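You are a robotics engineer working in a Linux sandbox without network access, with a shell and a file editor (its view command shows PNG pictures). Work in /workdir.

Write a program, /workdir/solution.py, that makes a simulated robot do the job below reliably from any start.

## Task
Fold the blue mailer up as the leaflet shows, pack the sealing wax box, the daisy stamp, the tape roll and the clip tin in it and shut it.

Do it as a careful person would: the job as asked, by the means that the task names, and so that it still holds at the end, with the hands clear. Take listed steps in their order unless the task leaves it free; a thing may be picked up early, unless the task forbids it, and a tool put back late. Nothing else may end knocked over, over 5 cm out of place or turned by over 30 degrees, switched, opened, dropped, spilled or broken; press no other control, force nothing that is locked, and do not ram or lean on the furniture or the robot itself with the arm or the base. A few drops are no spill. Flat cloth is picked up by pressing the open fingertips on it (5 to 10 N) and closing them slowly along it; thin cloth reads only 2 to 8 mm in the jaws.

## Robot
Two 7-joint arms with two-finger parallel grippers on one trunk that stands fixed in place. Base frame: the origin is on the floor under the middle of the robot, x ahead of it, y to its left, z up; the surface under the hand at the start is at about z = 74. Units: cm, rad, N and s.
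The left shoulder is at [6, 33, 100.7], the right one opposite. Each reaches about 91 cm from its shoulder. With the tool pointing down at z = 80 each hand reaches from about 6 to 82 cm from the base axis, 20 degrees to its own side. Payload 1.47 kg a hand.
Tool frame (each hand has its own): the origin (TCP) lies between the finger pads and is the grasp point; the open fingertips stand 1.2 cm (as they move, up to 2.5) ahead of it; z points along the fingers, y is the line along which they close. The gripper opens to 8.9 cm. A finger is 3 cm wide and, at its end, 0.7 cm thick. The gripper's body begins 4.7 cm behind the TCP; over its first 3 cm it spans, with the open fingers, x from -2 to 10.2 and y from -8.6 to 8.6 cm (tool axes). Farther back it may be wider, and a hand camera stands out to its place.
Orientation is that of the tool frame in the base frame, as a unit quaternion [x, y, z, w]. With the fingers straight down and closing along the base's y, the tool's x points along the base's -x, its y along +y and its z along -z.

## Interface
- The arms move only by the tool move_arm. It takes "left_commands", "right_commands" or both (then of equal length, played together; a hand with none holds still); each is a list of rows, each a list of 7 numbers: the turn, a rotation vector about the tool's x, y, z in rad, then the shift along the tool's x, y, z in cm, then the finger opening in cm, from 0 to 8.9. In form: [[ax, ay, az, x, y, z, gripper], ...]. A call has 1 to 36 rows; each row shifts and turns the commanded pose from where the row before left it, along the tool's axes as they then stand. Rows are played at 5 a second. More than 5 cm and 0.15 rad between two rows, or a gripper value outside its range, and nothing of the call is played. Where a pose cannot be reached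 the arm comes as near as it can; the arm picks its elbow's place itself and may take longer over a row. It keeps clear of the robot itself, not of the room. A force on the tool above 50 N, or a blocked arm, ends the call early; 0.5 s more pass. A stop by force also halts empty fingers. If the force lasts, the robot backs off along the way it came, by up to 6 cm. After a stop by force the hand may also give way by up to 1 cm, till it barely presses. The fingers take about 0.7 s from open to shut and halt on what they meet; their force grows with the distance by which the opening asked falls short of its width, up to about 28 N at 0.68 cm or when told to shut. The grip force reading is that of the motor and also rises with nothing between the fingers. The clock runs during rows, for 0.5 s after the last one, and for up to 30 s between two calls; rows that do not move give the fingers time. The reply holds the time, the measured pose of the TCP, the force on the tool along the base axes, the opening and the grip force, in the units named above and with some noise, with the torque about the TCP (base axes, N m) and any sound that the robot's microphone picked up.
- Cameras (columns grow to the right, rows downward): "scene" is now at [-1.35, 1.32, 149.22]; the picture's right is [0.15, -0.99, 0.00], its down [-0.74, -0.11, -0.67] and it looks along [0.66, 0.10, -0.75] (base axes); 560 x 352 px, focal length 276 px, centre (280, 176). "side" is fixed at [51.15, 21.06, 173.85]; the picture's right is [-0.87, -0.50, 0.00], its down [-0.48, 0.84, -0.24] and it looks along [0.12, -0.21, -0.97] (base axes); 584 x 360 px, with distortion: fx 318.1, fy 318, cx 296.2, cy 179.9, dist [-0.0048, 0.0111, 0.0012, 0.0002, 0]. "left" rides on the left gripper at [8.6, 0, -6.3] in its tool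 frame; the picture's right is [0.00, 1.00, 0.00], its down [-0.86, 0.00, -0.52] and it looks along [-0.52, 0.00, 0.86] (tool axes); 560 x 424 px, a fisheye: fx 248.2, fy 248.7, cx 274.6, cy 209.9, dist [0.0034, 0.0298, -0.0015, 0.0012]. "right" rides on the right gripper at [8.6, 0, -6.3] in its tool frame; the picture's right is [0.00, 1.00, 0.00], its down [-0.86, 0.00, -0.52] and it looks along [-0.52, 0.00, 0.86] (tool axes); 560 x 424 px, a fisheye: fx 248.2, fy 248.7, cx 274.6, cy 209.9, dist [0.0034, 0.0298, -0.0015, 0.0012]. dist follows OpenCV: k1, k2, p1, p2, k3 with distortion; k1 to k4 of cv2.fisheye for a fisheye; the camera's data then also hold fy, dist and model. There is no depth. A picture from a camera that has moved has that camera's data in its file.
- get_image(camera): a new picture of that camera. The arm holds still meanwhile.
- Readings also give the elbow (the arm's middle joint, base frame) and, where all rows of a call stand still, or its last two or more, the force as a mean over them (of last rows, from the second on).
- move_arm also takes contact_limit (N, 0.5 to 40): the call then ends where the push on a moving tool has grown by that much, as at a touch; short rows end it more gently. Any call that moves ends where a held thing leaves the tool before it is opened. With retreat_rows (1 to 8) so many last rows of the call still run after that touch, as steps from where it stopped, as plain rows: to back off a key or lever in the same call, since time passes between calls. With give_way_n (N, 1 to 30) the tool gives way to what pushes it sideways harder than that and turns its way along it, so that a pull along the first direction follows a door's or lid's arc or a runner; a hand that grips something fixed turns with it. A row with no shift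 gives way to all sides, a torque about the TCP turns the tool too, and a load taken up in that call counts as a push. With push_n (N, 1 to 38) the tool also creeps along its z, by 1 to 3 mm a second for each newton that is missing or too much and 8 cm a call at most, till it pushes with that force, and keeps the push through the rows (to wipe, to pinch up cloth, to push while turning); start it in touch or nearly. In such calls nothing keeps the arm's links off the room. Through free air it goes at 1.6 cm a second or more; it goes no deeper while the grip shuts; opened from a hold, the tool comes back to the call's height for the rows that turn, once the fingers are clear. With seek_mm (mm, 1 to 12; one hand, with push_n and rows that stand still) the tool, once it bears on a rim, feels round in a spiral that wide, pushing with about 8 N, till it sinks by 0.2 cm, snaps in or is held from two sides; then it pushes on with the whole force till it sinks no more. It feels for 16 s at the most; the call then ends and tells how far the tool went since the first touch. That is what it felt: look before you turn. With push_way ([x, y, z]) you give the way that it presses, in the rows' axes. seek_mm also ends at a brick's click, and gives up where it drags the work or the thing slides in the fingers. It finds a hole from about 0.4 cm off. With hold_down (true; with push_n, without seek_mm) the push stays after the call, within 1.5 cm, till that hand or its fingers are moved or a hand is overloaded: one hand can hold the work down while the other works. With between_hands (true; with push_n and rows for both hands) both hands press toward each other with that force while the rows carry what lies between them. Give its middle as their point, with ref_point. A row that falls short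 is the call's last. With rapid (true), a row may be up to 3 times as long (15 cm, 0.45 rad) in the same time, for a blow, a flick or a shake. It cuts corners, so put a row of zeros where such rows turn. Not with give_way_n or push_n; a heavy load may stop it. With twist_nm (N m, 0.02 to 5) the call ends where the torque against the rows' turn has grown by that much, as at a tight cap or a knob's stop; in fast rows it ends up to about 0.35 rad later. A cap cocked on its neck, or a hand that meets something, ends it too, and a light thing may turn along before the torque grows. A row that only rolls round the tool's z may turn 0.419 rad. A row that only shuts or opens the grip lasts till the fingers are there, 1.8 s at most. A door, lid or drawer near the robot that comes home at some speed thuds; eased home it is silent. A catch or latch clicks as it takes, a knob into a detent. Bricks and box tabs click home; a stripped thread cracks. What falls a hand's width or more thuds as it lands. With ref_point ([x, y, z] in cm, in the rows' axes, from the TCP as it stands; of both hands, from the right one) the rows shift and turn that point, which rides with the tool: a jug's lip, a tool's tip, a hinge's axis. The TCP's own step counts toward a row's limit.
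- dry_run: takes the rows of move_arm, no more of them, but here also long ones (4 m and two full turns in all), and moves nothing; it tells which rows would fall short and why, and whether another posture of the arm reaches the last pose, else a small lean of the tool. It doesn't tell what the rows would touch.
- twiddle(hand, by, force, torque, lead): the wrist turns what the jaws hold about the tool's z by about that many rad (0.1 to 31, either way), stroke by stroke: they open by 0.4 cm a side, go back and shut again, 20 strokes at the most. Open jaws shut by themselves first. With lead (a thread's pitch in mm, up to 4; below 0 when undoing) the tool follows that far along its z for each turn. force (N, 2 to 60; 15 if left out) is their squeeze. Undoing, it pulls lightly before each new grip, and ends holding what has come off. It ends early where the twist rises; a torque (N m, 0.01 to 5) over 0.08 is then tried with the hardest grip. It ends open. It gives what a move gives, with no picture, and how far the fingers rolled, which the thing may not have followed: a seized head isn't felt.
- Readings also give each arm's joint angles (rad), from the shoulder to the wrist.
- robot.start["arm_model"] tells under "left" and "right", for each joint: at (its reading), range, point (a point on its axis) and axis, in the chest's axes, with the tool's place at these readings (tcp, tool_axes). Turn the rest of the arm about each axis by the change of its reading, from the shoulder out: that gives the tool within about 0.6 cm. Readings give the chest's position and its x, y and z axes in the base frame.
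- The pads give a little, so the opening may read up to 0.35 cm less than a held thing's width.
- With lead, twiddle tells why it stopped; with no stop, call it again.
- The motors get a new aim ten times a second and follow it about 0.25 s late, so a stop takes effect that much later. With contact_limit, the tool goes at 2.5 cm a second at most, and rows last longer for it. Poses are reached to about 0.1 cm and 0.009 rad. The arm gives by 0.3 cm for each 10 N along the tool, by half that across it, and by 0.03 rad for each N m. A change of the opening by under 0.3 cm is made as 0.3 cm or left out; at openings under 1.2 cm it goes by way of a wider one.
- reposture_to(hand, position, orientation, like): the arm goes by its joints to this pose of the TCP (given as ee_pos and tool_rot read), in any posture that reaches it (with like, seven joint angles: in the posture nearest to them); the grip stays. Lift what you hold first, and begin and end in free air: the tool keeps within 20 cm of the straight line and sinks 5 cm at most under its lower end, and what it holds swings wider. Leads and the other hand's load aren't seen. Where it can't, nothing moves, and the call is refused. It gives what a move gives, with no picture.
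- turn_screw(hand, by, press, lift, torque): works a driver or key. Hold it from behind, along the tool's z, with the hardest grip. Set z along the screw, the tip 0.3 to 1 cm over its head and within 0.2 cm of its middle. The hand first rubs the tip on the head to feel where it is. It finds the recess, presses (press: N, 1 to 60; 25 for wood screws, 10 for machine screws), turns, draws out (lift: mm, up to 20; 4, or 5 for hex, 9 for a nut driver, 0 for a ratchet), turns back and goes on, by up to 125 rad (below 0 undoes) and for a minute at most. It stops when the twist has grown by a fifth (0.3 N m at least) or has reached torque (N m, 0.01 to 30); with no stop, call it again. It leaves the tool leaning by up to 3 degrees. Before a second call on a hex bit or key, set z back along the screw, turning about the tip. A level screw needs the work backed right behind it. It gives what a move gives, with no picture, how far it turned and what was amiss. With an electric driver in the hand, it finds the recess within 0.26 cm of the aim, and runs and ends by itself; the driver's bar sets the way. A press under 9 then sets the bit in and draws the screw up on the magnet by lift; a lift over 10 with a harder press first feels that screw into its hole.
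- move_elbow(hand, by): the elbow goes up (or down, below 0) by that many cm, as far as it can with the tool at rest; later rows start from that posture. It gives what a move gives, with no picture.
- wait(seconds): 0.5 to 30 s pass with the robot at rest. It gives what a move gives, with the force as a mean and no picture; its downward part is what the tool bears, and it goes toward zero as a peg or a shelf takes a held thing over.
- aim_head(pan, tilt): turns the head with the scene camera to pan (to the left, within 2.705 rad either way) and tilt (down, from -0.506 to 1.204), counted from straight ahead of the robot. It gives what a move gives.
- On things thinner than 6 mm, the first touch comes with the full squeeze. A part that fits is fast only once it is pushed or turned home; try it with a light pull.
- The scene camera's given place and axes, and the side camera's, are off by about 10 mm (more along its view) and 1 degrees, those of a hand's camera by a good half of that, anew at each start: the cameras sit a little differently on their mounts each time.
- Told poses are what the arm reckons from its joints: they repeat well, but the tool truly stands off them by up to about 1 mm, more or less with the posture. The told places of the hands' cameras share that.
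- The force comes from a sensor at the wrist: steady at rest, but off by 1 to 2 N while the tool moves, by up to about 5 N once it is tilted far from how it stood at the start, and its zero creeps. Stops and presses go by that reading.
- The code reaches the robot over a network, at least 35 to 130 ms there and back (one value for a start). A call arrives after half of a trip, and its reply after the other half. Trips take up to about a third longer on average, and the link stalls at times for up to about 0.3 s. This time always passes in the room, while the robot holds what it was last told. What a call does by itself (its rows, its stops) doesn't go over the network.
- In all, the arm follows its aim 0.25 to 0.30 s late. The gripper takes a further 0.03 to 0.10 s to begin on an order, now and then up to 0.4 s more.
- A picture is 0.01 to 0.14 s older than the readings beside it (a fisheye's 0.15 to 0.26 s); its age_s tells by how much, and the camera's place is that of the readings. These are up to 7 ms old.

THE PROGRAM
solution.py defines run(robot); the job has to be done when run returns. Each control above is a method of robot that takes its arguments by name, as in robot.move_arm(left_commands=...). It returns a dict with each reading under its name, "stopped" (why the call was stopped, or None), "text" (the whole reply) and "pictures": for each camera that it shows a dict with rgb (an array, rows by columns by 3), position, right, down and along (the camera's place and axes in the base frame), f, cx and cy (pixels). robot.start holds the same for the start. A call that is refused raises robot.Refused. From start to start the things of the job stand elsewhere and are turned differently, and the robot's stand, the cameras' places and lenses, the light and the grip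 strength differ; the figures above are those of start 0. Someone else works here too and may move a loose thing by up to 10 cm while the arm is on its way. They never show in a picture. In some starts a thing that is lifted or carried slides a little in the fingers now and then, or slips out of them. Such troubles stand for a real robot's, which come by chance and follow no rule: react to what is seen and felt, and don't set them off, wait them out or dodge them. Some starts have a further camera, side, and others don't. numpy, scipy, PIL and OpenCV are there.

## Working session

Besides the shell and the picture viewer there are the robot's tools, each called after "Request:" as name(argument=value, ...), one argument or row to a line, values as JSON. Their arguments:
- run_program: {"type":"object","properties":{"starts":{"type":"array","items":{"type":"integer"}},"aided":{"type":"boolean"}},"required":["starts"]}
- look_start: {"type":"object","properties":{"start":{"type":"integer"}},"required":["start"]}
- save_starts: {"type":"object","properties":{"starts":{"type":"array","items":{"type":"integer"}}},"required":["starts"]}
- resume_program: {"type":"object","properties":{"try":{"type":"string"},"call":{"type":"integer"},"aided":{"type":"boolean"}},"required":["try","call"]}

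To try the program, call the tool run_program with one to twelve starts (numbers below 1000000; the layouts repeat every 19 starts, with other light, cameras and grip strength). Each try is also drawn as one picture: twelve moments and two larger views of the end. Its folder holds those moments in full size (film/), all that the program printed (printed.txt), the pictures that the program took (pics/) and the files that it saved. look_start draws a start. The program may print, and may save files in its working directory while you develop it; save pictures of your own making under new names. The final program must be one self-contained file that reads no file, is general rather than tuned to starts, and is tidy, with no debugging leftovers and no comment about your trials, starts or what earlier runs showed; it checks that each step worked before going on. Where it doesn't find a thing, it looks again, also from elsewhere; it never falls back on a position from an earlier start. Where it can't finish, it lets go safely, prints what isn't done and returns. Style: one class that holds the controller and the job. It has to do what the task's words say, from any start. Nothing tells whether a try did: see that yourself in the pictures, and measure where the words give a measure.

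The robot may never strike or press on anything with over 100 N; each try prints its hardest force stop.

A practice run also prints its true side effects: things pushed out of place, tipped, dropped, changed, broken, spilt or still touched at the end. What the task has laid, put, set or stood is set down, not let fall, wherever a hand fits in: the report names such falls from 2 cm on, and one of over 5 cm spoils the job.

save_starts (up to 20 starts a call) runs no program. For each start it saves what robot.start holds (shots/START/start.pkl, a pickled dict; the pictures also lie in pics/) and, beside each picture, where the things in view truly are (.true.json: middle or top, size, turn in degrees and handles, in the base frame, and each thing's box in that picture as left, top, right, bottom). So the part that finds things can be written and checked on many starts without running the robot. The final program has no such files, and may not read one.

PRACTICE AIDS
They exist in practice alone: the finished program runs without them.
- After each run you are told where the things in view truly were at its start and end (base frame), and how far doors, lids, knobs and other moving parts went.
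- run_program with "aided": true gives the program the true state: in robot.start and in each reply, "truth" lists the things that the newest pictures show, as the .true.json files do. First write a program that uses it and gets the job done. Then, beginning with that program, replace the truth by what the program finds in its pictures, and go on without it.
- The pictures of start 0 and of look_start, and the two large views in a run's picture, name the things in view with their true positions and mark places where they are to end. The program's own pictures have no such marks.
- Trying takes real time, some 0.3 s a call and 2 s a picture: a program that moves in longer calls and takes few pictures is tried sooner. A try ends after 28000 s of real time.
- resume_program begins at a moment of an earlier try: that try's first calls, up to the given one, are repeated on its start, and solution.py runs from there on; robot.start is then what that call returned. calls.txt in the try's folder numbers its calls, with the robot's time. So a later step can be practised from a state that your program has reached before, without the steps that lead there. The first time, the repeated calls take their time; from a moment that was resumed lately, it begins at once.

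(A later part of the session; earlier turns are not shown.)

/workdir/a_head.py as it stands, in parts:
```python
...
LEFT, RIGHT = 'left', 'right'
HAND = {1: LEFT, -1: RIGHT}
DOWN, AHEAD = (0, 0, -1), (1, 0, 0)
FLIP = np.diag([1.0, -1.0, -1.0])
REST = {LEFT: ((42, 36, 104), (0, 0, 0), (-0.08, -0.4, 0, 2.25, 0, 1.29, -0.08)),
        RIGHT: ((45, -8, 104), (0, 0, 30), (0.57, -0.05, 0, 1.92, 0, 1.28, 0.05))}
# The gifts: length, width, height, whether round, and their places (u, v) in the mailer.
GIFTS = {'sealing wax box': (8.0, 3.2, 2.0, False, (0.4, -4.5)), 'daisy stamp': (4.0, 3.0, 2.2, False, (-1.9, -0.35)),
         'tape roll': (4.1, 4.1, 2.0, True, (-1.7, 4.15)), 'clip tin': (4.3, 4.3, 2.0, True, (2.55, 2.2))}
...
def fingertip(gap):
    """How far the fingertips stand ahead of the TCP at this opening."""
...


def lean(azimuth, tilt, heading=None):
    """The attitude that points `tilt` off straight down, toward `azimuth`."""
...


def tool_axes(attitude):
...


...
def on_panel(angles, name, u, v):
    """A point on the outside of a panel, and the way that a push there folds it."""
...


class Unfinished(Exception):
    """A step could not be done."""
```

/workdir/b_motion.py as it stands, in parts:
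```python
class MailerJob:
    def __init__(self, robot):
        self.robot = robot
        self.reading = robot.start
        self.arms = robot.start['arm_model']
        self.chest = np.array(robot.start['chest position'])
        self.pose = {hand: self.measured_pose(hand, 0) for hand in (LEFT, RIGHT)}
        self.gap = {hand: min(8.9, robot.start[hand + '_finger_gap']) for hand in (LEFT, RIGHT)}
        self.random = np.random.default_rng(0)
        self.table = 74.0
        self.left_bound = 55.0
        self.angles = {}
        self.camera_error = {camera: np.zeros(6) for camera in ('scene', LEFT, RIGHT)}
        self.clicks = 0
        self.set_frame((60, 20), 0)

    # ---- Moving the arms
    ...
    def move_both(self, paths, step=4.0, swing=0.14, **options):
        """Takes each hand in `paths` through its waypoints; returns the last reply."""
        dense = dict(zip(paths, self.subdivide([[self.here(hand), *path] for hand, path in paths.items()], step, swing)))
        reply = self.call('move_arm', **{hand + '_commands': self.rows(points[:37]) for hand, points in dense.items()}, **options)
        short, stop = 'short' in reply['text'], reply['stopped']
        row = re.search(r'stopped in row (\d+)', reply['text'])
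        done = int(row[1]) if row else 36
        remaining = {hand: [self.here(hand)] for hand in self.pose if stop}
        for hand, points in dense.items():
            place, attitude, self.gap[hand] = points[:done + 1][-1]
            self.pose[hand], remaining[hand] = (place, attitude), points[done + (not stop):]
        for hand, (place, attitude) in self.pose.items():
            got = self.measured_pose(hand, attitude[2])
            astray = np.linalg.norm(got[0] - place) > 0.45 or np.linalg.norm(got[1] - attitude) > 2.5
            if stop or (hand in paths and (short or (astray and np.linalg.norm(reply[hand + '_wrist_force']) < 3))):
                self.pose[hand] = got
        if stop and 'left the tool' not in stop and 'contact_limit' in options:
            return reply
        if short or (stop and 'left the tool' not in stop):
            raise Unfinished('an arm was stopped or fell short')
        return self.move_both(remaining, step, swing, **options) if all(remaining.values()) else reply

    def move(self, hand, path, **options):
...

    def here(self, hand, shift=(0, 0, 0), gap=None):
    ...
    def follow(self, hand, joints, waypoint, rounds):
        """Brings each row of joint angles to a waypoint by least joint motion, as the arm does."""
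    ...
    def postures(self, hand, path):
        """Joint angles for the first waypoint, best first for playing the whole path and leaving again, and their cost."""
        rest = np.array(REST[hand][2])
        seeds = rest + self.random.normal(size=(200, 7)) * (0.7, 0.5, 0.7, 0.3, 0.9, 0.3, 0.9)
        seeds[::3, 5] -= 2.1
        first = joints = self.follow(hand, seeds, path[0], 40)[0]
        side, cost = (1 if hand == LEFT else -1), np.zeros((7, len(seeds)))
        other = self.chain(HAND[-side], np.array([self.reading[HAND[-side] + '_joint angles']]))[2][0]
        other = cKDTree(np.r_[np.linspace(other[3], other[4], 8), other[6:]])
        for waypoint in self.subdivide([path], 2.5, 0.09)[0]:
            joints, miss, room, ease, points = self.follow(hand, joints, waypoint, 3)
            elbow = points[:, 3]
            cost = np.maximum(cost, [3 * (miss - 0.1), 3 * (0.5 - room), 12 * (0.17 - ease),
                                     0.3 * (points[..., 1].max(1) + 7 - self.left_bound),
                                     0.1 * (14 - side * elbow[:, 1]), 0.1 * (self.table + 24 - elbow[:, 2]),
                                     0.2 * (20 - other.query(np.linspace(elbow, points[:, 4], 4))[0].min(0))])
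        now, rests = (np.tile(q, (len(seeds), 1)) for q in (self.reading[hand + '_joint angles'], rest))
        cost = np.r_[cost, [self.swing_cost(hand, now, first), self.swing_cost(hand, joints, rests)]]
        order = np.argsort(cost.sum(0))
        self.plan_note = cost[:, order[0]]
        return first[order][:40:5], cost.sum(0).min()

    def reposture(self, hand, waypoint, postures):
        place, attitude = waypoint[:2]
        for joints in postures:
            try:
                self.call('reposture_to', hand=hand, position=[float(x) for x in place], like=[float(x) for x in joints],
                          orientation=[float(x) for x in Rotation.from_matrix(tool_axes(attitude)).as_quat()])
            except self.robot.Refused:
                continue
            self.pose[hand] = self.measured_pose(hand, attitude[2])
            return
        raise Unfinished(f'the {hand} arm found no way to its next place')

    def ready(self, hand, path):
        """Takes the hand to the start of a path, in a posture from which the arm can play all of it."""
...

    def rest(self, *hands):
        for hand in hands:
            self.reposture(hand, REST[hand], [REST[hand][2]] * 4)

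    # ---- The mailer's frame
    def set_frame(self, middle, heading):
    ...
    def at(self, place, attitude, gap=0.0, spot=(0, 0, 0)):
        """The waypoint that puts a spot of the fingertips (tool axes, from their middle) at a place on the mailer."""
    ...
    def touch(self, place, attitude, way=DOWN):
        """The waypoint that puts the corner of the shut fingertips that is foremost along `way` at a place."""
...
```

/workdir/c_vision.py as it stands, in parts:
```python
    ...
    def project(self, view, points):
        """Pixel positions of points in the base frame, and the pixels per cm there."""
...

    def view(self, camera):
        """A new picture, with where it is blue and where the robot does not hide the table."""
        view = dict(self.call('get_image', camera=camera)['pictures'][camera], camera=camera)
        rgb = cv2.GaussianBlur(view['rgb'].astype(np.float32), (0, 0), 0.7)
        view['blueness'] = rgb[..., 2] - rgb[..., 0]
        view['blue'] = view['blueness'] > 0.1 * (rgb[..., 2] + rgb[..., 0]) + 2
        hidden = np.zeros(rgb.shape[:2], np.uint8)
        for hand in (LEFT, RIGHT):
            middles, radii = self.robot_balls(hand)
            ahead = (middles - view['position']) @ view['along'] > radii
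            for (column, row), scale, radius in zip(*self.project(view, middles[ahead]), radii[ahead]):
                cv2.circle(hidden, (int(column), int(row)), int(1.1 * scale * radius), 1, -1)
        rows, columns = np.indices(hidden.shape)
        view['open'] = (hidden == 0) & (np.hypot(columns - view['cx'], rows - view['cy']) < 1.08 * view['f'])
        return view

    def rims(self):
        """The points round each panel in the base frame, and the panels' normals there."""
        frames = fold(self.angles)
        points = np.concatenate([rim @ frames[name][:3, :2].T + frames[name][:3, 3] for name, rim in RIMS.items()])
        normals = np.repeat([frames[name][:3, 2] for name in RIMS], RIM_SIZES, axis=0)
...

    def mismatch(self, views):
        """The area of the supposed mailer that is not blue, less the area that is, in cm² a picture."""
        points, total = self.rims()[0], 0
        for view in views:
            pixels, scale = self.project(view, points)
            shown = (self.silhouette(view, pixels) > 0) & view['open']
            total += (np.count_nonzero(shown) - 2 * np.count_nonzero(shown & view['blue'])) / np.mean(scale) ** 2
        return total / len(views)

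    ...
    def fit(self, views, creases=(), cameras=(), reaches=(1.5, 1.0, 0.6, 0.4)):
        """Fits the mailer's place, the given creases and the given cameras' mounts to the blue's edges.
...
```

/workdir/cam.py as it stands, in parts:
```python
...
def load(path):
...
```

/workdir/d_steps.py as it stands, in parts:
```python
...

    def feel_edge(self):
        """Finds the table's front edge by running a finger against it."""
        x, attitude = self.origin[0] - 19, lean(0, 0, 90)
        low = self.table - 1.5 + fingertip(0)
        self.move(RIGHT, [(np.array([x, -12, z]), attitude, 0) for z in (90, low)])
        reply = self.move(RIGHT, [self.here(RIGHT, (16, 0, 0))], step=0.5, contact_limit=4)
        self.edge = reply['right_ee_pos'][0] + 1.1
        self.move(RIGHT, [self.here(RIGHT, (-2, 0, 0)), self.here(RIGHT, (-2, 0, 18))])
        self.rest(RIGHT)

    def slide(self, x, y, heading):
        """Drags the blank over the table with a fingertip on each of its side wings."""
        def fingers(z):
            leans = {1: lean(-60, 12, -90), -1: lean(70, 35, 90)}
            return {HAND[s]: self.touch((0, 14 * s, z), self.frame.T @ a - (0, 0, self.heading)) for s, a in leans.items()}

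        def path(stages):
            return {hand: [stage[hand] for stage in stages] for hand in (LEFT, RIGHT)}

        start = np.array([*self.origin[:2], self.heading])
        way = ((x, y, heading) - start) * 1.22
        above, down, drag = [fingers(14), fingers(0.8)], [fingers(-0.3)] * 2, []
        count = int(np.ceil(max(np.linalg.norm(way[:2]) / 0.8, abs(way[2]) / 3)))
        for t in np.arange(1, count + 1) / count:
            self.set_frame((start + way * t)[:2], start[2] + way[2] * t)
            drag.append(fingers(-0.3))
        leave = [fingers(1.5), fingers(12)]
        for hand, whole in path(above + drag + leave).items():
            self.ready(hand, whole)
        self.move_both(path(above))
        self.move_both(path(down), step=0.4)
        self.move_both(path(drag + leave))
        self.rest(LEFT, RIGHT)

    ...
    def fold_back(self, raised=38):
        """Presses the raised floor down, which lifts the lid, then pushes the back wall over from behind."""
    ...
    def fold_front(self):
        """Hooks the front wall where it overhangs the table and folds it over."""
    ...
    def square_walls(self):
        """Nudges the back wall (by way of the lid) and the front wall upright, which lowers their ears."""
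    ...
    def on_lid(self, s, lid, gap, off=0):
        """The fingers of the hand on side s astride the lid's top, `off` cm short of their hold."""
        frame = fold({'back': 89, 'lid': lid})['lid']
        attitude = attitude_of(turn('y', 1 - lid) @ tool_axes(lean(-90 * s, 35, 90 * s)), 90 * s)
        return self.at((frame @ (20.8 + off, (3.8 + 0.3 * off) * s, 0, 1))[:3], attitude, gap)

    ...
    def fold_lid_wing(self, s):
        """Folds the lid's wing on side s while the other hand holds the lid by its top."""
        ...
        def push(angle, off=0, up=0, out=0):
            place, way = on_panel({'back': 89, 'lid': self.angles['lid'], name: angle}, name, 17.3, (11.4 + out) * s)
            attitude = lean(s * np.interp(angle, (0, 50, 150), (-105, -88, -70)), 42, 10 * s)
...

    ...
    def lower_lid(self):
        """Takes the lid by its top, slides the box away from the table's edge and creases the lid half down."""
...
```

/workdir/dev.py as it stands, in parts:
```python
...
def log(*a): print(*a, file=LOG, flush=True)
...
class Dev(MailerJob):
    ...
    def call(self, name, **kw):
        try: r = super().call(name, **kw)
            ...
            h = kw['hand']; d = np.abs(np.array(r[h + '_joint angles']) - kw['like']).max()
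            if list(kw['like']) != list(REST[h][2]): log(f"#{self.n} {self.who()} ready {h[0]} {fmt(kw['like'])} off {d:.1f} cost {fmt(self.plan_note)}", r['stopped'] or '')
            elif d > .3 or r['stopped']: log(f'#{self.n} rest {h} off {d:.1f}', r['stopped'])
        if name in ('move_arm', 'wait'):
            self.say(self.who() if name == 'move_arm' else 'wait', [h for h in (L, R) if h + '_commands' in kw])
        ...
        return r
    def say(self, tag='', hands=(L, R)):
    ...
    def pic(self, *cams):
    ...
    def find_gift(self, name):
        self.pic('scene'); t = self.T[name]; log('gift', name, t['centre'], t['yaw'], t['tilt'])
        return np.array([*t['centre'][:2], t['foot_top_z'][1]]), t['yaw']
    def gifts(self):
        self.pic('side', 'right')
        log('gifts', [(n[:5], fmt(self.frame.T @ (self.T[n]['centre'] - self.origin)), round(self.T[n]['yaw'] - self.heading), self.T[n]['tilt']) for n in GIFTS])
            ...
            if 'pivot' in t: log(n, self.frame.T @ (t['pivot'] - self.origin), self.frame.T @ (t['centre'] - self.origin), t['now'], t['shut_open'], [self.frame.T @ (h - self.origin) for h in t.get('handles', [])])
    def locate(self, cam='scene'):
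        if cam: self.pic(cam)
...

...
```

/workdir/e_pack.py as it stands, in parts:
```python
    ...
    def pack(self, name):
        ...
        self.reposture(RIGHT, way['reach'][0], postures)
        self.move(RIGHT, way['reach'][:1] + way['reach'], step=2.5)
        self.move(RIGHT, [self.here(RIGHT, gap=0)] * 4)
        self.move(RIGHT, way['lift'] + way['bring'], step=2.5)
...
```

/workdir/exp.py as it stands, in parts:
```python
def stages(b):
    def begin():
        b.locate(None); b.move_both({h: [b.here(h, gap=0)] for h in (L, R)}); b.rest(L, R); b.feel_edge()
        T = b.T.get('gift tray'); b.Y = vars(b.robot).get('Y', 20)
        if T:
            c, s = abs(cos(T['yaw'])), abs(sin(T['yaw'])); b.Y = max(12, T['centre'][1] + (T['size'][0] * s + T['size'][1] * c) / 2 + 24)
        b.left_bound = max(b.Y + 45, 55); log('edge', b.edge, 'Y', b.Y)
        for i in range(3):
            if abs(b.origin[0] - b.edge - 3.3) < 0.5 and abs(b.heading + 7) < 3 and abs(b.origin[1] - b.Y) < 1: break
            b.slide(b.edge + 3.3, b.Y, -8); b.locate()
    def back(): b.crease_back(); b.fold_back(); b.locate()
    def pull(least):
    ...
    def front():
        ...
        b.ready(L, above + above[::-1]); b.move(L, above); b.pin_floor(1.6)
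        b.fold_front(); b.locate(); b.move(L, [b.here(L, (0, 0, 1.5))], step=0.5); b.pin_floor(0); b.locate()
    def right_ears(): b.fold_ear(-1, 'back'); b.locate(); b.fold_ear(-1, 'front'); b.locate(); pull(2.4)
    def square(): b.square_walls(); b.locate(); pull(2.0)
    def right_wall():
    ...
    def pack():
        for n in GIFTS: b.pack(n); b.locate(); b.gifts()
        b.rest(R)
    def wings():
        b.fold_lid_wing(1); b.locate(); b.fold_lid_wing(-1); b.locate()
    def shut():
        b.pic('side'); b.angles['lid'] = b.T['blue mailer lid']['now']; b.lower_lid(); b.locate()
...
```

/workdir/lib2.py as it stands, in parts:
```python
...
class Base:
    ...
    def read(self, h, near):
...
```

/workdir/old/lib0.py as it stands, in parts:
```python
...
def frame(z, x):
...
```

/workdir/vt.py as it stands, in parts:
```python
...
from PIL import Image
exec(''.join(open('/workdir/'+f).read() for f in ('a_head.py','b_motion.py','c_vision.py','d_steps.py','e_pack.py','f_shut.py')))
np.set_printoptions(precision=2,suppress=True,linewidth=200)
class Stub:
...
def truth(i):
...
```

View /workdir/tmp/a.png

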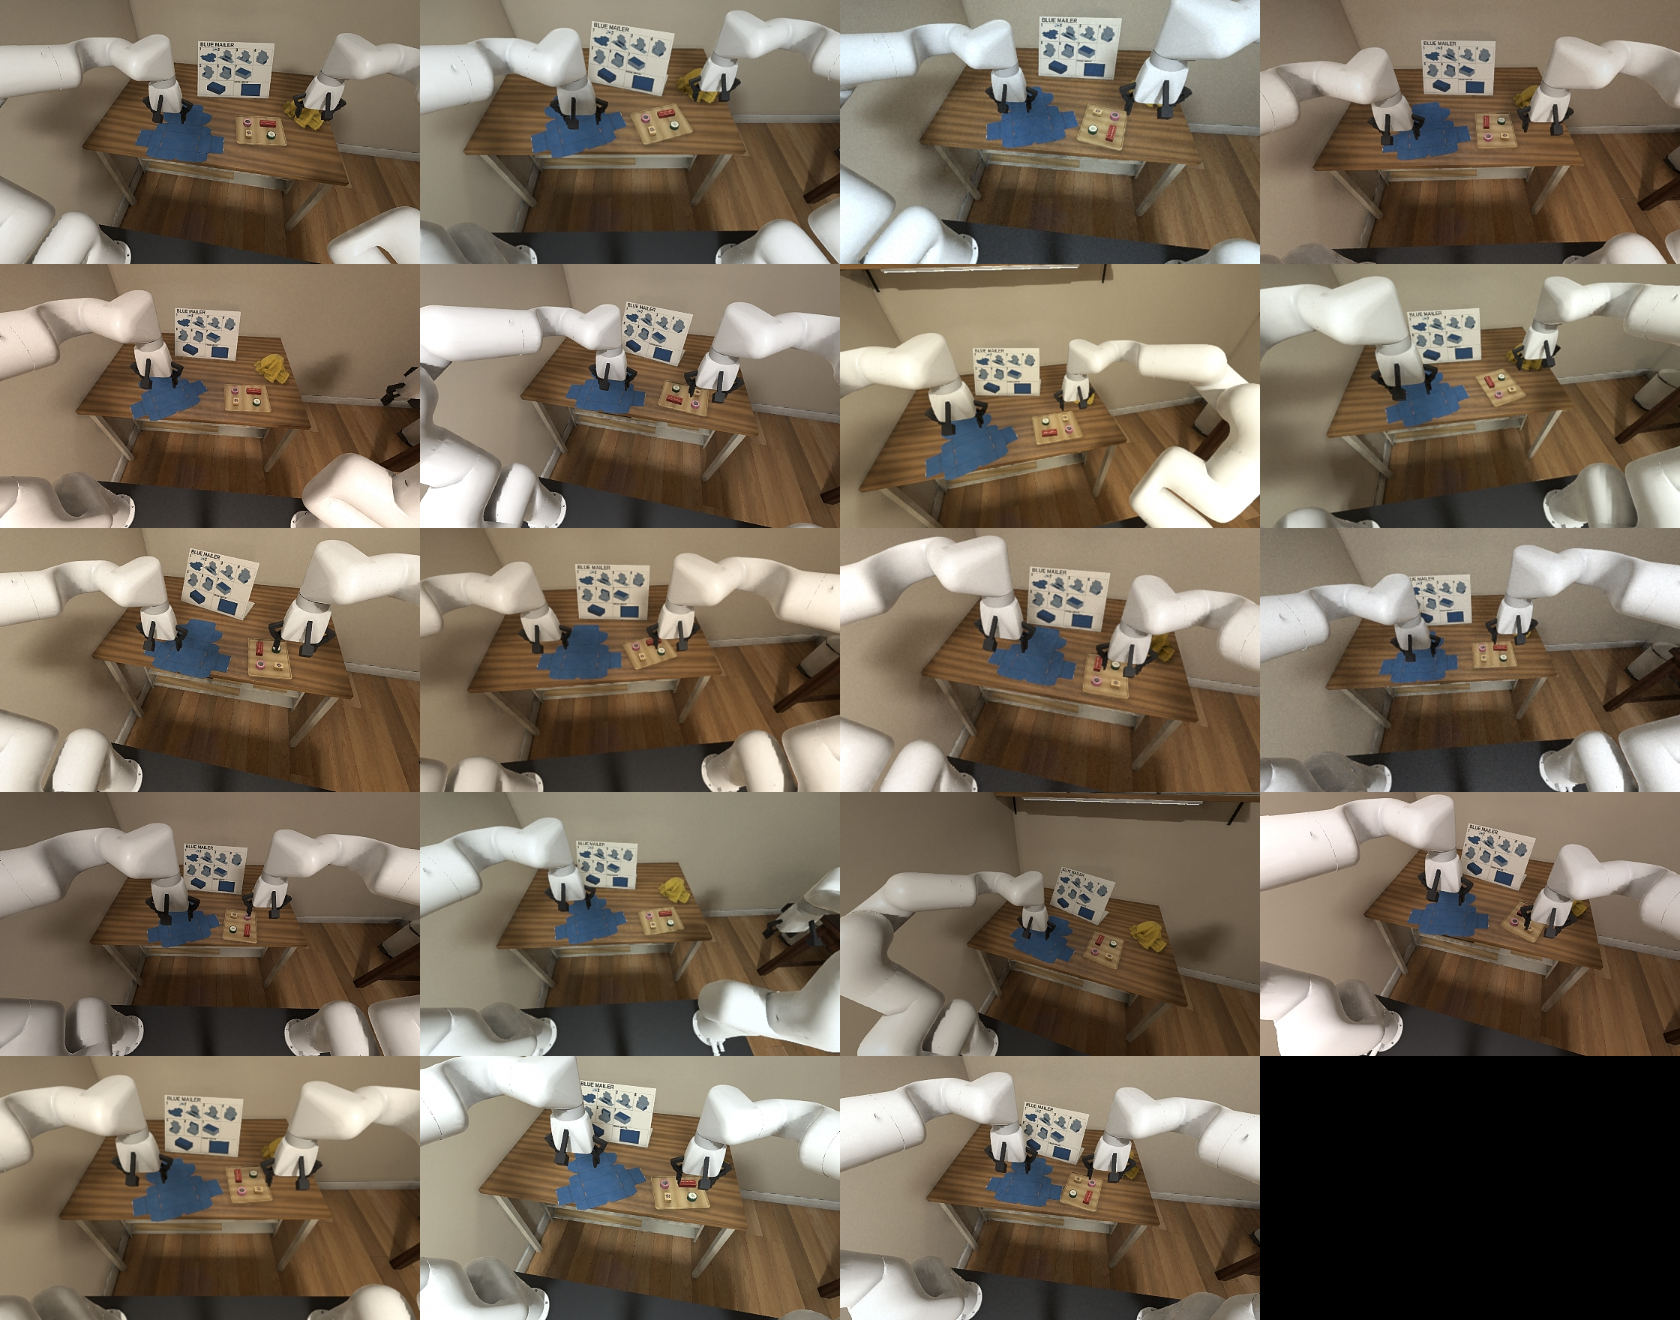

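```bash
cd /workdir && cat > tmp/t3.py <<'EOF'
import sys; sys.path.insert(0,'/workdir')
from vt import *
r=Stub(0); b=MailerJob(r)
C=np.array([[0,1,0],[-.856,0,-.517],[-.517,0,.856]])
box=dict(front=90,back=90,**{f'{h} {n}':90 for h in (LEFT,RIGHT) for n in ('front ear','back ear','wall','wall top','inner wall')})
states={'flat':({},61),'flat2':({},51),'up':(dict(back=88,lid=-17,front=90),51),'box':(dict(box,lid=0),54),'half':(dict(box,lid=45,**{'left lid wing':90,'right lid wing':90}),58)}
for hand,s in ((RIGHT,-1),(LEFT,1)):
  for x,dy,z,hd in ((56,21,32,35),(56,21,32,0),(56,21,32,60),(58,18,34,20),(54,18,34,30),(52,20,34,45),(50,16,34,45)):
    out=[]
    for name,(ang,x0) in states.items():
        b.angles=ang; b.set_frame((x0,18),0)
        w=(np.array([x,18+dy*s,74.+z]),np.array([0,0,hd*s]),0)
        q,miss,room,ease,pts=b.follow(hand,np.array([REST[hand][2]]),w,60)
        A=tool_axes(w[1]); b.reading=dict(b.reading,**{hand+'_ee_pos':w[0],hand+'_tool_rot':Rotation.from_matrix(A).as_quat(),hand+'_joint angles':q[0],hand+'_finger_gap':0})
        p=r.pics[hand]=dict(r.start['pictures'][hand],position=w[0]+A@(8.6,0,-6.3),right=A@C[0],down=A@C[1],along=A@C[2])
        v=b.view(hand); px=b.project(v,b.rims()[0])[0].round().astype(int)
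        ok=(px[:,0]>=0)&(px[:,0]<560)&(px[:,1]>=0)&(px[:,1]<424); ok[ok]=v['open'][px[ok,1],px[ok,0]]
        out.append(ok.mean())
    ex=[]
    for y in (1,30):
        q2,m2,r2,e2,p2=b.follow(hand,q,(np.array([x,y+dy*s,74.+z]),w[1]),60); ex.append((round(m2[0],1),round(r2[0],1),round(e2[0],2),p2[0,3].round().tolist()))
    print(hand,x,dy,z,hd,np.array(out),q[0],ex)
EOF
python3 tmp/t3.py | sed 's/np.float64//g'
```

```text
right 56 21 32 35 [1.   0.98 1.   1.   1.  ] [ 0.58  0.39 -0.06  1.27  0.02  1.49  1.14] [((0.0), (1.5), (0.34), [15.0, -30.0, 129.0]), ((0.1), (0.5), (0.0), [26.0, -16.0, 114.0])]
right 56 21 32 0 [0.82 0.99 0.99 1.   1.  ] [ 0.56  0.39 -0.02  1.27  0.01  1.49  0.53] [((0.0), (1.5), (0.34), [15.0, -30.0, 129.0]), ((0.1), (0.5), (0.0), [26.0, -16.0, 114.0])]
right 56 21 32 60 [0.98 0.81 0.81 0.85 0.96] [ 0.6   0.39 -0.08  1.27  0.03  1.49  1.57] [((0.0), (1.5), (0.34), [15.0, -30.0, 129.0]), ((0.1), (0.5), (0.0), [26.0, -16.0, 114.0])]
right 58 18 34 20 [0.99 1.   1.   1.   1.  ] [ 0.59  0.58 -0.04  0.92  0.02  1.65  0.9 ] [((0.0), (1.5), (0.3), [17.0, -29.0, 128.0]), ((3.7), (0.7), (0.07), [25.0, -17.0, 118.0])]
right 54 18 34 30 [1. 1. 1. 1. 1.] [ 0.62  0.4  -0.02  1.19  0.01  1.55  1.12] [((0.0), (1.6), (0.34), [14.0, -30.0, 129.0]), ((1.4), (0.3), (0.04), [26.0, -15.0, 114.0])]
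right 52 20 34 45 [1. 1. 1. 1. 1.] [ 0.61  0.28 -0.02  1.36  0.01  1.5   1.37] [((0.0), (1.5), (0.36), [11.0, -31.0, 130.0]), ((0.0), (0.8), (0.11), [23.0, -18.0, 120.0])]
right 50 16 34 45 [1. 1. 1. 1. 1.] [ 0.66  0.31  0.01  1.32 -0.    1.51  1.46] [((0.0), (1.4), (0.37), [11.0, -31.0, 130.0]), ((0.2), (0.5), (0.0), [24.0, -14.0, 115.0])]
left 56 21 32 35 [1.   0.99 1.   1.   1.  ] [-0.16  0.08  0.04  1.68 -0.    1.38  0.49] [((0.0), (1.5), (0.34), [14.0, 32.0, 129.0]), ((0.0), (1.6), (0.33), [16.0, 36.0, 129.0])]
left 56 21 32 0 [0.82 0.99 0.99 1.   1.  ] [-0.09  0.08 -0.03  1.68  0.    1.38 -0.12] [((0.0), (1.5), (0.35), [14.0, 32.0, 129.0]), ((0.0), (1.6), (0.33), [16.0, 36.0, 129.0])]
left 56 21 32 60 [0.98 0.81 0.81 0.86 0.97] [-0.19  0.08  0.08  1.68 -0.01  1.38  0.93] [((0.0), (1.5), (0.34), [14.0, 32.0, 129.0]), ((0.0), (1.6), (0.33), [16.0, 36.0, 129.0])]
left 58 18 34 20 [0.99 1.   1.   1.   1.  ] [-0.1   0.15  0.05  1.53 -0.01  1.46  0.3 ] [((0.0), (1.5), (0.3), [17.0, 31.0, 128.0]), ((0.0), (1.5), (0.3), [17.0, 36.0, 128.0])]
left 54 18 34 30 [1. 1. 1. 1. 1.] [-0.14  0.01  0.08  1.71 -0.    1.43  0.46] [((0.0), (1.5), (0.34), [13.0, 31.0, 130.0]), ((0.0), (1.5), (0.35), [13.0, 35.0, 129.0])]
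left 52 20 34 45 [1. 1. 1. 1. 1.] [-0.19 -0.05  0.07  1.78  0.    1.42  0.67] [((0.0), (1.4), (0.36), [11.0, 32.0, 130.0]), ((0.0), (1.5), (0.36), [12.0, 35.0, 130.0])]
left 50 16 34 45 [1. 1. 1. 1. 1.] [-0.17 -0.13  0.13  1.86  0.02  1.41  0.75] [((0.0), (1.4), (0.36), [10.0, 31.0, 130.0]), ((0.0), (1.4), (0.39), [9.0, 34.0, 130.0])]
```

```bash
cd /workdir && mkdir -p bak && cp a_head.py b_motion.py c_vision.py d_steps.py e_pack.py f_shut.py dev.py exp.py bak/ && python3 - <<'EOF'
import re
def sub(f,a,b):
    s=open(f).read(); assert s.count(a)==1,(f,a,s.count(a)); open(f,'w').write(s.replace(a,b))
sub('a_head.py',"""REST = {LEFT: ((42, 36, 104), (0, 0, 0), (-0.08, -0.4, 0, 2.25, 0, 1.29, -0.08)),
        RIGHT: ((45, -8, 104), (0, 0, 30), (0.57, -0.05, 0, 1.92, 0, 1.28, 0.05))}
""","""# Joint angles at which each arm points its tool down over the table, with the elbow up.
EASY = {LEFT: (-0.08, -0.4, 0, 2.25, 0, 1.29, -0.08), RIGHT: (0.57, -0.05, 0, 1.92, 0, 1.28, 0.05)}
""")
sub('a_head.py',"HAND = {1: LEFT, -1: RIGHT}\n","HAND, SIDE = {1: LEFT, -1: RIGHT}, {LEFT: 1, RIGHT: -1}\n")
sub('b_motion.py',"""        rest = np.array(REST[hand][2])
        seeds = rest + self.random""","""        seeds = EASY[hand] + self.random""")
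sub('b_motion.py',"side, cost = (1 if hand == LEFT else -1), np.zeros","side, cost = SIDE[hand], np.zeros")
sub('b_motion.py',"(self.reading[hand + '_joint angles'], rest))","(self.reading[hand + '_joint angles'], self.rest_pose(hand)[1]))")
sub('b_motion.py',"""    def rest(self, *hands):
        for hand in hands:
            self.reposture(hand, REST[hand], [REST[hand][2]] * 4)
""","""    def rest_pose(self, hand):
        \"\"\"The waypoint and joint angles at which a hand waits beside the mailer, with its camera on it.\"\"\"
        y = min(self.origin[1] + 20 * SIDE[hand], 22 + 22 * SIDE[hand])
        waypoint = np.array([52, y, self.table + 33]), np.array([0, 0, 45 * SIDE[hand]]), self.gap[hand]
        return waypoint, self.follow(hand, np.array([EASY[hand]]), waypoint, 30)[0][0]

    def rest(self, *hands):
        for hand in hands:
            waypoint, joints = self.rest_pose(hand)
            self.reposture(hand, waypoint, [joints] * 4)
            self.resting.add(hand)
""")
sub('b_motion.py',"        place, attitude = waypoint[:2]\n","        place, attitude = waypoint[:2]\n        self.resting.discard(hand)\n")
sub('b_motion.py',"        dense = dict(zip(paths,","        self.resting -= set(paths)\n        dense = dict(zip(paths,")
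sub('b_motion.py',"        self.clicks = 0\n","        self.clicks = 0\n        self.resting = set()\n")
sub('d_steps.py',"(frame @ (20.8 + off,","(frame @ (21.25 + off,")
sub('d_steps.py',"name, 17.3, (11.4 + out) * s)","name, 17.6, (11.74 + out) * s)")
s=open('d_steps.py').read(); i=s.index('    def feel_edge'); j=s.index('    def slide')
open('d_steps.py','w').write(s[:i]+'''    def feel_table(self):
        """Finds the table's height by touching the blank, and its front edge by running a finger against it."""
        above = self.at((0, 0, 7), lean(0, 0, 0))
        self.move(LEFT, [above])
        if not self.move(LEFT, [self.here(LEFT, (0, 0, -12))], step=0.34, contact_limit=4)['stopped']:
            raise Unfinished('the table was not felt')
        self.table = self.reading['left_ee_pos'][2] - fingertip(0) - 0.18
        self.set_frame(self.origin, self.heading)
        self.move(LEFT, [above])
        self.rest(LEFT)
        start = np.array([self.origin[0] - 20, self.origin[1] - 28, self.table - 1.5 + fingertip(0)])
        path = [(start + shift, lean(0, 0, 90), 0) for shift in ((0, 0, 15), (0, 0, 0), (17, 0, 0))]
        self.ready(RIGHT, path)
        self.move(RIGHT, path[1:2], step=2.5)
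        if not self.move(RIGHT, path[2:], step=0.5, contact_limit=4)['stopped']:
            raise Unfinished("the table's edge was not felt")
        self.edge = self.reading['right_ee_pos'][0] + 1.1
        self.move(RIGHT, [self.here(RIGHT, (-2, 0, 0)), self.here(RIGHT, (-2, 0, 18))])

'''+s[j:])
EOF
cat > f_shut.py <<'EOF'

    # ---- Shutting

    def on_tuck(self, lid, tuck, tilt, edge=False, off=0):
        """The right fingertips against the tuck flap's outside or end-on against its edge, at these angles of lid and flap."""
        place, _ = on_panel({'back': 90, 'lid': lid, 'tuck': tuck}, 'tuck', 27.4 if edge else 25.7, 0)
        attitude = lean(10, tilt, 190)
        spot = 0 if edge else -1.5 if lid + tuck - 90 > tilt - 8 else 1.5
        return self.at(place - off * tool_axes(attitude)[:, 2], attitude, 0, (spot, 0, 0))

    def ridge(self, u, up=0):
        """The left fingertips across the edge between the lid and the back wall, `u` cm behind it."""
        return self.at((5.69 + u, 0.7 * up, 5.78 + up), lean(-102, 35, 58), 0, (0, -0.45, 0))

    def back_up(self):
        """The left hand backs the box, so that it neither slides nor tips when it is pushed from the front."""
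        self.ready(LEFT, [self.ridge(2, 14), self.ridge(2), self.ridge(0), self.ridge(2, 14)])
        self.move(LEFT, [self.ridge(2, 1), self.ridge(1.2)])
        self.move(LEFT, [self.ridge(-0.3)], step=0.4)

    def let_be(self):
        self.move(LEFT, [self.ridge(2, 1), self.ridge(2, 14)], step=2)
        self.rest(LEFT, RIGHT)

    def bend_tuck(self):
        """Brings the lid down and bends the tuck flap over the front wall, which starts its crease."""
        start = self.angles['lid'] - 6
        down = [self.on_tuck(start, 0, 8, off=8)] + [self.on_tuck(lid, 0, 15) for lid in np.linspace(start, 87, 7)]
        bend = [self.on_tuck(88, 15, 20), self.on_tuck(88, 31, 45), self.on_tuck(87, 50, 55)]
        back = [self.on_tuck(88, 20, 45, off=1), self.on_tuck(70, 20, 55, True, 2), self.on_tuck(50, 20, 45, True, 6)]
        self.ready(RIGHT, down + bend + back)
        self.move(RIGHT, down, step=1.5)
        self.angles['lid'] = 88
        self.back_up()
        self.move(RIGHT, bend, step=0.6)
        self.move(RIGHT, back, step=1.2)
        self.angles.update(lid=56, tuck=22)
        self.let_be()

    def tuck_in(self):
        """Curls the tuck flap under by its edge, guides it in behind the front wall and presses the lid home."""
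        def top(z):
            return self.touch((-3.6, 0, z), lean(10, 12, 190))

        lid, tuck = self.angles['lid'], self.angles['tuck']
        near = [self.on_tuck(lid, tuck, 55, True, off) for off in (6, 1)]
        curl = [self.on_tuck(np.interp(a, (tuck, 75), (lid, 48)), a, 55, True) for a in np.linspace(tuck, 103, 6)]
        swing = [self.on_tuck(*angles) for angles in ((48, 113, 45), (54, 113, 30), (60, 112, 15), (68, 111, 8))]
        press = [self.on_tuck(68, 88, 8), self.on_tuck(68, 80, 8, off=8), top(14), top(10)]
        self.back_up()
        self.ready(RIGHT, near + curl + swing + press + [top(5), top(20)])
        self.move(RIGHT, near, step=2)
        for waypoint in curl + swing:
            self.move(RIGHT, [waypoint], step=0.6)
        self.move(RIGHT, press, step=1.2)
        self.move(RIGHT, [top(5)], step=0.3, contact_limit=7)
        self.move(RIGHT, [top(8), top(20)], step=1.5)
        self.angles.update(lid=90, tuck=88)
        self.let_be()
EOF
python3 - <<'EOF'
import pickle
st=pickle.load(open('/workdir/shots/0/start.pkl','rb')); print(st['arm_model']['left']['range'], st['arm_model']['right']['range']); print(st.keys()); print({k:v for k,v in st['pictures']['left'].items() if k!='rgb'})
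EOF
ls runs/050*/pics; cat runs/050*/calls.txt | tail -8; cat armmodel.py | cut -c1-200; cat runs/040_start12/log.txt | head -30 | cut -c1-190
```

```text
[[-3.05433, 3.05433], [-2.02458, 2.05949], [-3.05433, 3.05433], [-0.05236, 3.15905], [-3.05433, 3.05433], [-1.65806, 3.10669], [-3.05433, 3.05433]] [[-3.05433, 3.05433], [-2.02458, 2.05949], [-3.05433, 3.05433], [-0.05236, 3.15905], [-3.05433, 3.05433], [-1.65806, 3.10669], [-3.05433, 3.05433]]
dict_keys(['stopped', 'text', 'clock', 'left_ee_pos', 'left_tool_rot', 'left_wrist_force', 'left_moment', 'left_finger_gap', 'left_gripper_force', 'left_joint angles', 'left_elbow', 'right_ee_pos', 'right_tool_rot', 'right_wrist_force', 'right_moment', 'right_finger_gap', 'right_gripper_force', 'right_joint angles', 'right_elbow', 'chest position', 'chest axes', 'head pan, tilt', 'pictures', 'arm_model'])
{'position': array([ 39.83,  22.44, 106.12]), 'right': array([-2.2e-03,  1.0e+00,  6.0e-04]), 'down': array([0.855 , 0.0016, 0.5186]), 'along': array([ 0.5186,  0.0017, -0.855 ]), 'f': 248.2, 'cx': 274.6, 'cy': 209.9, 'fy': 248.7, 'dist': array([ 0.0034,  0.0298, -0.0015,  0.0012]), 'model': 'fisheye', 'age_s': 0.208}
239_scene.json
239_scene.png
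240_side.json
240_side.png
241_side.json
241_side.png
273_scene.json
273_scene.png
274_side.json
274_side.png
275_right.json
275_right.png
276_side.json
276_side.png
277_right.json
277_right.png
221 516.3 s move_arm
222 519.1 s reposture_to
223 522.7 s reposture_to
224 522.8 s get_image
225 522.9 s get_image
226 523.0 s get_image
227 523.0 s get_image
228 523.1 s get_image
ARM_MODEL = {'left': {'at': [1.63974, -0.45955, -1.20934, 2.07031, -0.44995, 1.27426, -2.53282], 'range': [[-3.05433, 3.05433], [-2.02458, 2.05949], [-3.05433, 3.05433], [-0.05236, 3.15905], [-3.05433
== begin after call 0
#0 locate [59.  17.5 74. ] 18.0 tilt 0 clock 0.0
#1 begin: L[-22.4 3.0 31.2] F[-0.0 -0.1 0.0] R[-26.6 -28.7 27.9] F[-0.1 0.0 0.0] | [0.0 0.0 0.1] y0 t0 
#4 feel_edge: R[-27.4 -22.3 -1.5] F[0.1 0.2 -0.1] | [0.0 0.0 0.1] y0 t0 
#5 feel_edge: R[-20.9 -24.4 -1.5] F[-0.4 -0.2 0.1] | [0.0 0.0 0.1] y0 t0 
   !! stopped in row 16 (right hand): the force on the tool changed by as much as was asked; the commanded pose now lies on the row's line, as far along as the tool got []
#6 feel_edge: R[-22.9 -23.8 16.5] F[0.1 0.1 -0.1] | [0.0 0.0 0.1] y0 t0 
edge 47.77 Y 19.5776238645657
#8 slide ready l [-0.2 0.1 0.2 2.2 0.2 0.8 -1.7] off 0.1 cost [0.0 0.0 0.0 0.0 0.0 0.0 0.0 0.2 0.2] 
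#9 slide ready r [0.1 0.6 0.5 1.7 0.3 0.5 -1.4] off 0.0 cost [0.0 0.0 0.0 0.0 0.0 0.0 0.0 0.3 0.3] 
#10 slide: L[3.9 10.3 1.1] F[-0.2 0.3 -0.2] R[16.4 -12.0 1.6] F[-0.9 0.7 0.2] | [10.0 -0.8 0.1] y28 t0 
#11 slide: L[3.9 10.4 0.4] F[-1.9 0.2 6.7] R[16.5 -11.9 1.0] F[-3.3 -1.8 7.4] | [10.0 -0.7 0.1] y28 t0 
#12 slide: L[0.4 12.8 12.3] F[0.4 0.7 0.0] R[-0.2 -12.8 12.8] F[-1.1 0.8 0.4] | [1.6 -0.1 0.1] y7 t0 
#15 locate [50.9 19.7 74. ] -3.0 tilt 0 clock 37.3
== back after call 15
#16 crease_back ready l [0.0 0.7 0.2 1.4 -0.1 1.4 0.2] off 0.0 cost [0.0 0.0 0.0 0.0 0.0 0.0 0.0 0.2 0.2] 
#17 crease_back ready r [0.8 0.4 0.3 2.1 -1.3 0.5 1.8] off 0.0 cost [0.0 0.0 0.0 0.0 0.0 0.0 0.0 0.4 0.3] 
#18 crease_back: L[7.8 3.1 1.3] F[0.4 -0.1 0.6] R[-15.2 -3.6 -2.7] F[-0.3 0.4 0.3] | [0.0 0.0 0.1] y0 t0 
#19 crease_back: L[8.0 3.0 0.7] F[-3.0 0.8 12.6] R[-11.1 -3.6 -2.7] F[-1.3 0.6 -0.1] | [0.3 -0.1 0.1] y0 t0 
#20 crease_back: R[-17.4 -13.7 13.1] F[-0.5 0.6 -0.1] | [1.5 -0.2 3.4] y1 t36 back 36
#21 crease_back: L[2.8 3.1 18.6] F[0.5 0.7 0.6] | [1.5 -0.2 3.4] y1 t36 
#24 fold_back ready l [-0.6 0.4 1.1 2.0 -0.6 0.8 -0.8] off 0.0 cost [0.0 0.0 0.1 0.0 0.0 0.0 0.0 0.3 0.9] 
#25 fold_back ready r [-0.5 0.5 0.7 2.0 1.2 1.0 -0.6] off 0.0 cost [0.0 0.0 0.0 0.0 0.0 0.0 1.0 0.3 0.3] 
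#26 fold_back: L[1.6 -4.9 6.1] F[0.1 0.2 0.0] R[17.8 -19.3 11.2] F[-1.3 1.1 0.7] | [1.5 -0.2 3.4] y1 t36 
#27 fold_back: L[-1.0 -4.9 0.8] F[-1.2 4.7 16.2] | [0.4 -0.3 0.1] y1 t0 back 33
#28 fold_back: R[17.8 -10.7 5.2] F[-1.3 1.2 0.7] | [0.4 -0.3 0.1] y1 t0 back 35
#29 fold_back: R[3.0 -4.1 2.5] F[6.2 -6.0 15.7] | [0.1 0.1 0.1] y4 t0 Rback ear -30, back 152, lid -29
#30 wait:  | [-0.0 0.1 0.1] y4 t0 Rback ear -52, back 158, lid -38
#31 fold_back: R[12.3 -20.2 5.8] F[-1.2 1.3 0.5] | [-0.0 0.1 0.1] y4 t0 back 88, Rback ear -22, Rlid wing 2, lid -17
#32 fold_back: L[-1.2 -4.9 12.3] F[-0.2 0.6 -1.8] R[4.5 -26.6 19.7] F[-1.7 1.6 0.3] | [0.0 0.0 0.1] y4 t0 
```

```bash
cd /workdir && cat >> c_vision.py <<'EOF'

    def look(self, *hands):
        """Pictures from the head and from these hands, or from those that are at rest."""
        self.call('wait', seconds=0.5)
        return [self.view(camera) for camera in ('scene', *(hands or sorted(self.resting)))]

    def search(self, views, middle, turns):
        """Tries places round `middle` and headings on a grid that narrows, and keeps the best."""
        def cost(place):
            self.set_frame(place[:2], place[2])
            return self.mismatch(views, local @ self.frame.T + self.origin)

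        local = (self.rims()[0] - self.origin) @ self.frame
        shifts = np.arange(-12, 13, 3)
        best = min(((middle[0] + x, middle[1] + y, a) for x in shifts for y in shifts for a in turns), key=cost)
        for size in (1.5, 1.5, 0.7, 0.7):
            best = min((best + size * (np.array(step) - 1) * (1, 1, 3) for step in np.ndindex(3, 3, 3)), key=cost)
        cost(best)

    def find_blank(self):
        """Looks round for the flat blank with the head camera."""
        grid = np.stack(np.meshgrid(np.arange(30, 100), np.arange(-60, 70), [self.table]), -1)[:, :, 0]
        for pan in (0.2, 0.6, -0.4):
            self.call('aim_head', pan=pan, tilt=0.88)
            views = self.look()
            pixels = self.project(views[0], grid)[0].astype(np.float32)
            blue = cv2.GaussianBlur(cv2.remap(views[0]['blue'].astype(np.float32), pixels, None, cv2.INTER_LINEAR), (0, 0), 8)
            self.search(views, grid.reshape(-1, 3)[blue.argmax()], range(-180, 180, 15))
            if self.fit(views) > 0.5:
                return
        raise Unfinished('the blue mailer was not found')

    def calibrate(self):
        """Fits the cameras' mounts to views of the flat blank with the hands turned different ways."""
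        views = []
        for left, right in ((-25, 170), (150, -110)):
            for hand, heading in ((LEFT, left), (RIGHT, right)):
                self.ready(hand, [(self.rest_pose(hand)[0][0], lean(0, 0, heading), 0)])
            views += self.look(LEFT, RIGHT)[1:]
        self.rest(LEFT, RIGHT)
        views += self.look()
        return self.fit(views, cameras=list(self.camera_error))

    def survey(self, y):
        """A picture from the right hand, held over the table at `y`."""
        self.ready(RIGHT, [(np.array([60, y, self.table + 26]), lean(0, 0, 180), 0)])
        self.call('wait', seconds=0.5)
        return self.view(RIGHT)
EOF
python3 - <<'EOF'
def sub(f,a,b):
    s=open(f).read(); assert s.count(a)==1,(f,a,s.count(a)); open(f,'w').write(s.replace(a,b))
import os; os.chdir('/workdir')
sub('c_vision.py','def mismatch(self, views):','def mismatch(self, views, points):')
sub('c_vision.py','        points, total = self.rims()[0], 0\n','        total = 0\n')
sub('dev.py',"""            if list(kw['like']) != list(REST[h][2]): log""","""            if sys._getframe(2).f_code.co_name != 'rest': log""")
sub('dev.py',"        if name in ('move_arm', 'wait'):","        if name == 'move_arm' or (name == 'wait' and kw['seconds'] > 1):")
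s=open('dev.py').read(); i=s.index("    def locate(self, cam"); j=s.index("SKIP =")
open('dev.py','w').write(s[:i]+'''    def view(self, camera):
        v = super().view(camera)
        if 'fake' in vars(self.robot): return v
        rec = dict(meta={k: x for k, x in v.items() if k not in ('rgb', 'blue', 'blueness', 'open')}, sum=int(v['rgb'].sum()), reading={k: x for k, x in self.reading.items() if k not in ('pictures', 'truth', 'text', 'arm_model')},
                   n=self.n, tag=getattr(self, 'tag', ''), T=self.T, state={k: getattr(self, k) for k in ('angles', 'origin', 'heading', 'table', 'camera_error')})
        open('views.txt', 'ab').write(base64.b64encode(pickle.dumps(rec)) + b'\\n')
        return v
    def true_pose(self):
        m = self.T['blue mailer']; return np.array([*m['centre'][:2], (m['yaw'] + 180) % 360 - 90])
    def true_angles(self):
        names = {'front wall': 'front', 'back wall': 'back', 'tuck flap': 'tuck'}
        return {names.get(n[12:], n[12:].replace('outer ', '')): t['now'] for n, t in self.T.items() if 'now' in t}
    def locate(self, tag=''):
        self.tag = tag; self.look(); self.tag = ''
        p = self.true_pose(); self.set_frame(p, p[2])
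        for k in ('lid', 'tuck'): self.angles[k] = self.true_angles().get(k, 0)
        log(f'#{self.n} locate', self.origin, self.heading, 'tilt', self.T['blue mailer']['tilt'], 'clock', self.reading['clock'])

'''+s[j:])
sub('dev.py',"        self.pic('scene'); t = self.T[name];","        self.tag = 'survey ' + name; self.survey(self.tray); t = self.T[name];")
sub('e_pack.py',"        self.move(RIGHT, way['reach'][:1] + way['reach'], step=2.5)\n","        self.move(RIGHT, way['reach'][:1] * 3)\n        self.tag = 'hover ' + name; self.view(RIGHT)\n        self.move(RIGHT, way['reach'][1:], step=2.5)\n")
s=open('exp.py').read(); i=s.index("    def begin():"); j=s.index("        b.left_bound")
s=s[:i]+'''    def begin():
        b.tag = 'find'; b.move_both({h: [b.here(h, gap=0)] for h in (L, R)}); b.find_blank(); log('found', b.origin, b.heading, b.true_pose())
        b.rest(L, R); b.tag = 'first'; log('share', b.fit(b.look()), b.origin, b.heading); b.feel_table(); log('table', b.table)
        b.tag = 'calibrate'; log('share', b.calibrate(), b.origin, b.heading, b.camera_error)
        b.tag = 'survey'; b.survey(b.origin[1] - 37); b.tray = np.mean([b.T[n]['centre'][1] for n in GIFTS if n in b.T]); b.Y = max(12, b.tray + 37.5); b.rest(R); b.locate('flat')
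'''+s[j:]
s=s.replace("b.slide(b.edge + 3.3, b.Y, -8); b.locate()","b.slide(b.edge + 3.3, b.Y, -8); b.locate('slid')").replace("b.fold_back(); b.locate()","b.fold_back(); b.locate('back')")
s=s.replace("b.fold_front(); b.locate()","b.fold_front(); b.locate('front')").replace("b.square_walls(); b.locate()","b.square_walls(); b.locate('square')")
s=s.replace("'back'); b.locate()","'back'); b.locate('back ear')").replace("'front'); b.locate()","'front'); b.locate('front ear')")
s=s.replace("b.pack(n); b.locate(); b.gifts()","b.pack(n); b.locate('packed'); b.gifts()").replace("b.rest(R)\n    def wings","b.rest(R); b.locate('full')\n    def wings")
s=s.replace("1); b.locate(); b.fold_lid_wing(-1); b.locate()","1); b.locate('wing'); b.fold_lid_wing(-1); b.locate('wing')")
i=s.index("    def shut():")
s=s[:i]+'''    def lower(): b.lower_lid(); b.locate('lowered')
    def bend(): b.bend_tuck(); b.locate('bent')
    def tuck(): b.tuck_in(); b.locate('shut'); b.say(); b.gifts(); log(b.true_angles())
    return [(f.__name__, f) for f in (begin, back, front, right_ears, square, right_wall, left_ears, left_wall, pack, wings, lower, bend, tuck)]
'''
open('exp.py','w').write(s)
sub('dev.py',"self.pic('side', 'right')","self.pic('scene')")
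EOF
./mk; cat > tmp/t4.py <<'EOF'
import sys; sys.path.insert(0,'/workdir')
from vt import *
for i in range(19):
    r=Stub(i); r.aim_head=r.wait=lambda **k:{}; b=MailerJob(r); t=time.time(); b.find_blank(); m=truth(i)['blue mailer']
    print(i,b.origin[:2]-m['centre'][:2],round(b.heading-(m['yaw']+180)%360+90,1),round(b.fit(b.look()),2),round(time.time()-t,1))
EOF
python3 tmp/t4.py
```

```text
0 [-0.95  0.8 ] -0.3 0.72 0.5
1 [2.03 0.94] -0.3 1.0 0.6
2 [ 1.06 -2.41] 1.5 0.97 0.6
3 [-0.46 -0.15] 0.5 0.97 0.6
4 [-0.13  0.8 ] -1.0 0.99 0.6
5 [0.52 0.32] 0.8 0.99 0.5
6 [ 0.18 -1.24] -0.3 0.99 0.5
7 [0.33 0.1 ] 1.2 0.82 0.6
8 [ 1.39 -0.8 ] 1.0 0.99 0.6
9 [ 0.54 -0.03] -0.6 0.97 0.6
10 [-0.29  0.34] 0.4 0.81 0.6
11 [-1.54  0.35] 0.2 0.99 0.6
12 [-0.45  0.09] 1.1 0.99 0.5
13 [ 0.98 -0.12] -0.7 0.99 0.5
14 [2.98 0.25] -0.2 0.99 0.6
15 [1.05 2.78] -0.2 0.98 0.6
16 [-1.26 -1.38] 1.2 0.88 0.6
17 [0.79 3.05] 0.7 1.0 0.6
18 [ 0.26 -0.48] -0.2 0.97 0.6
```

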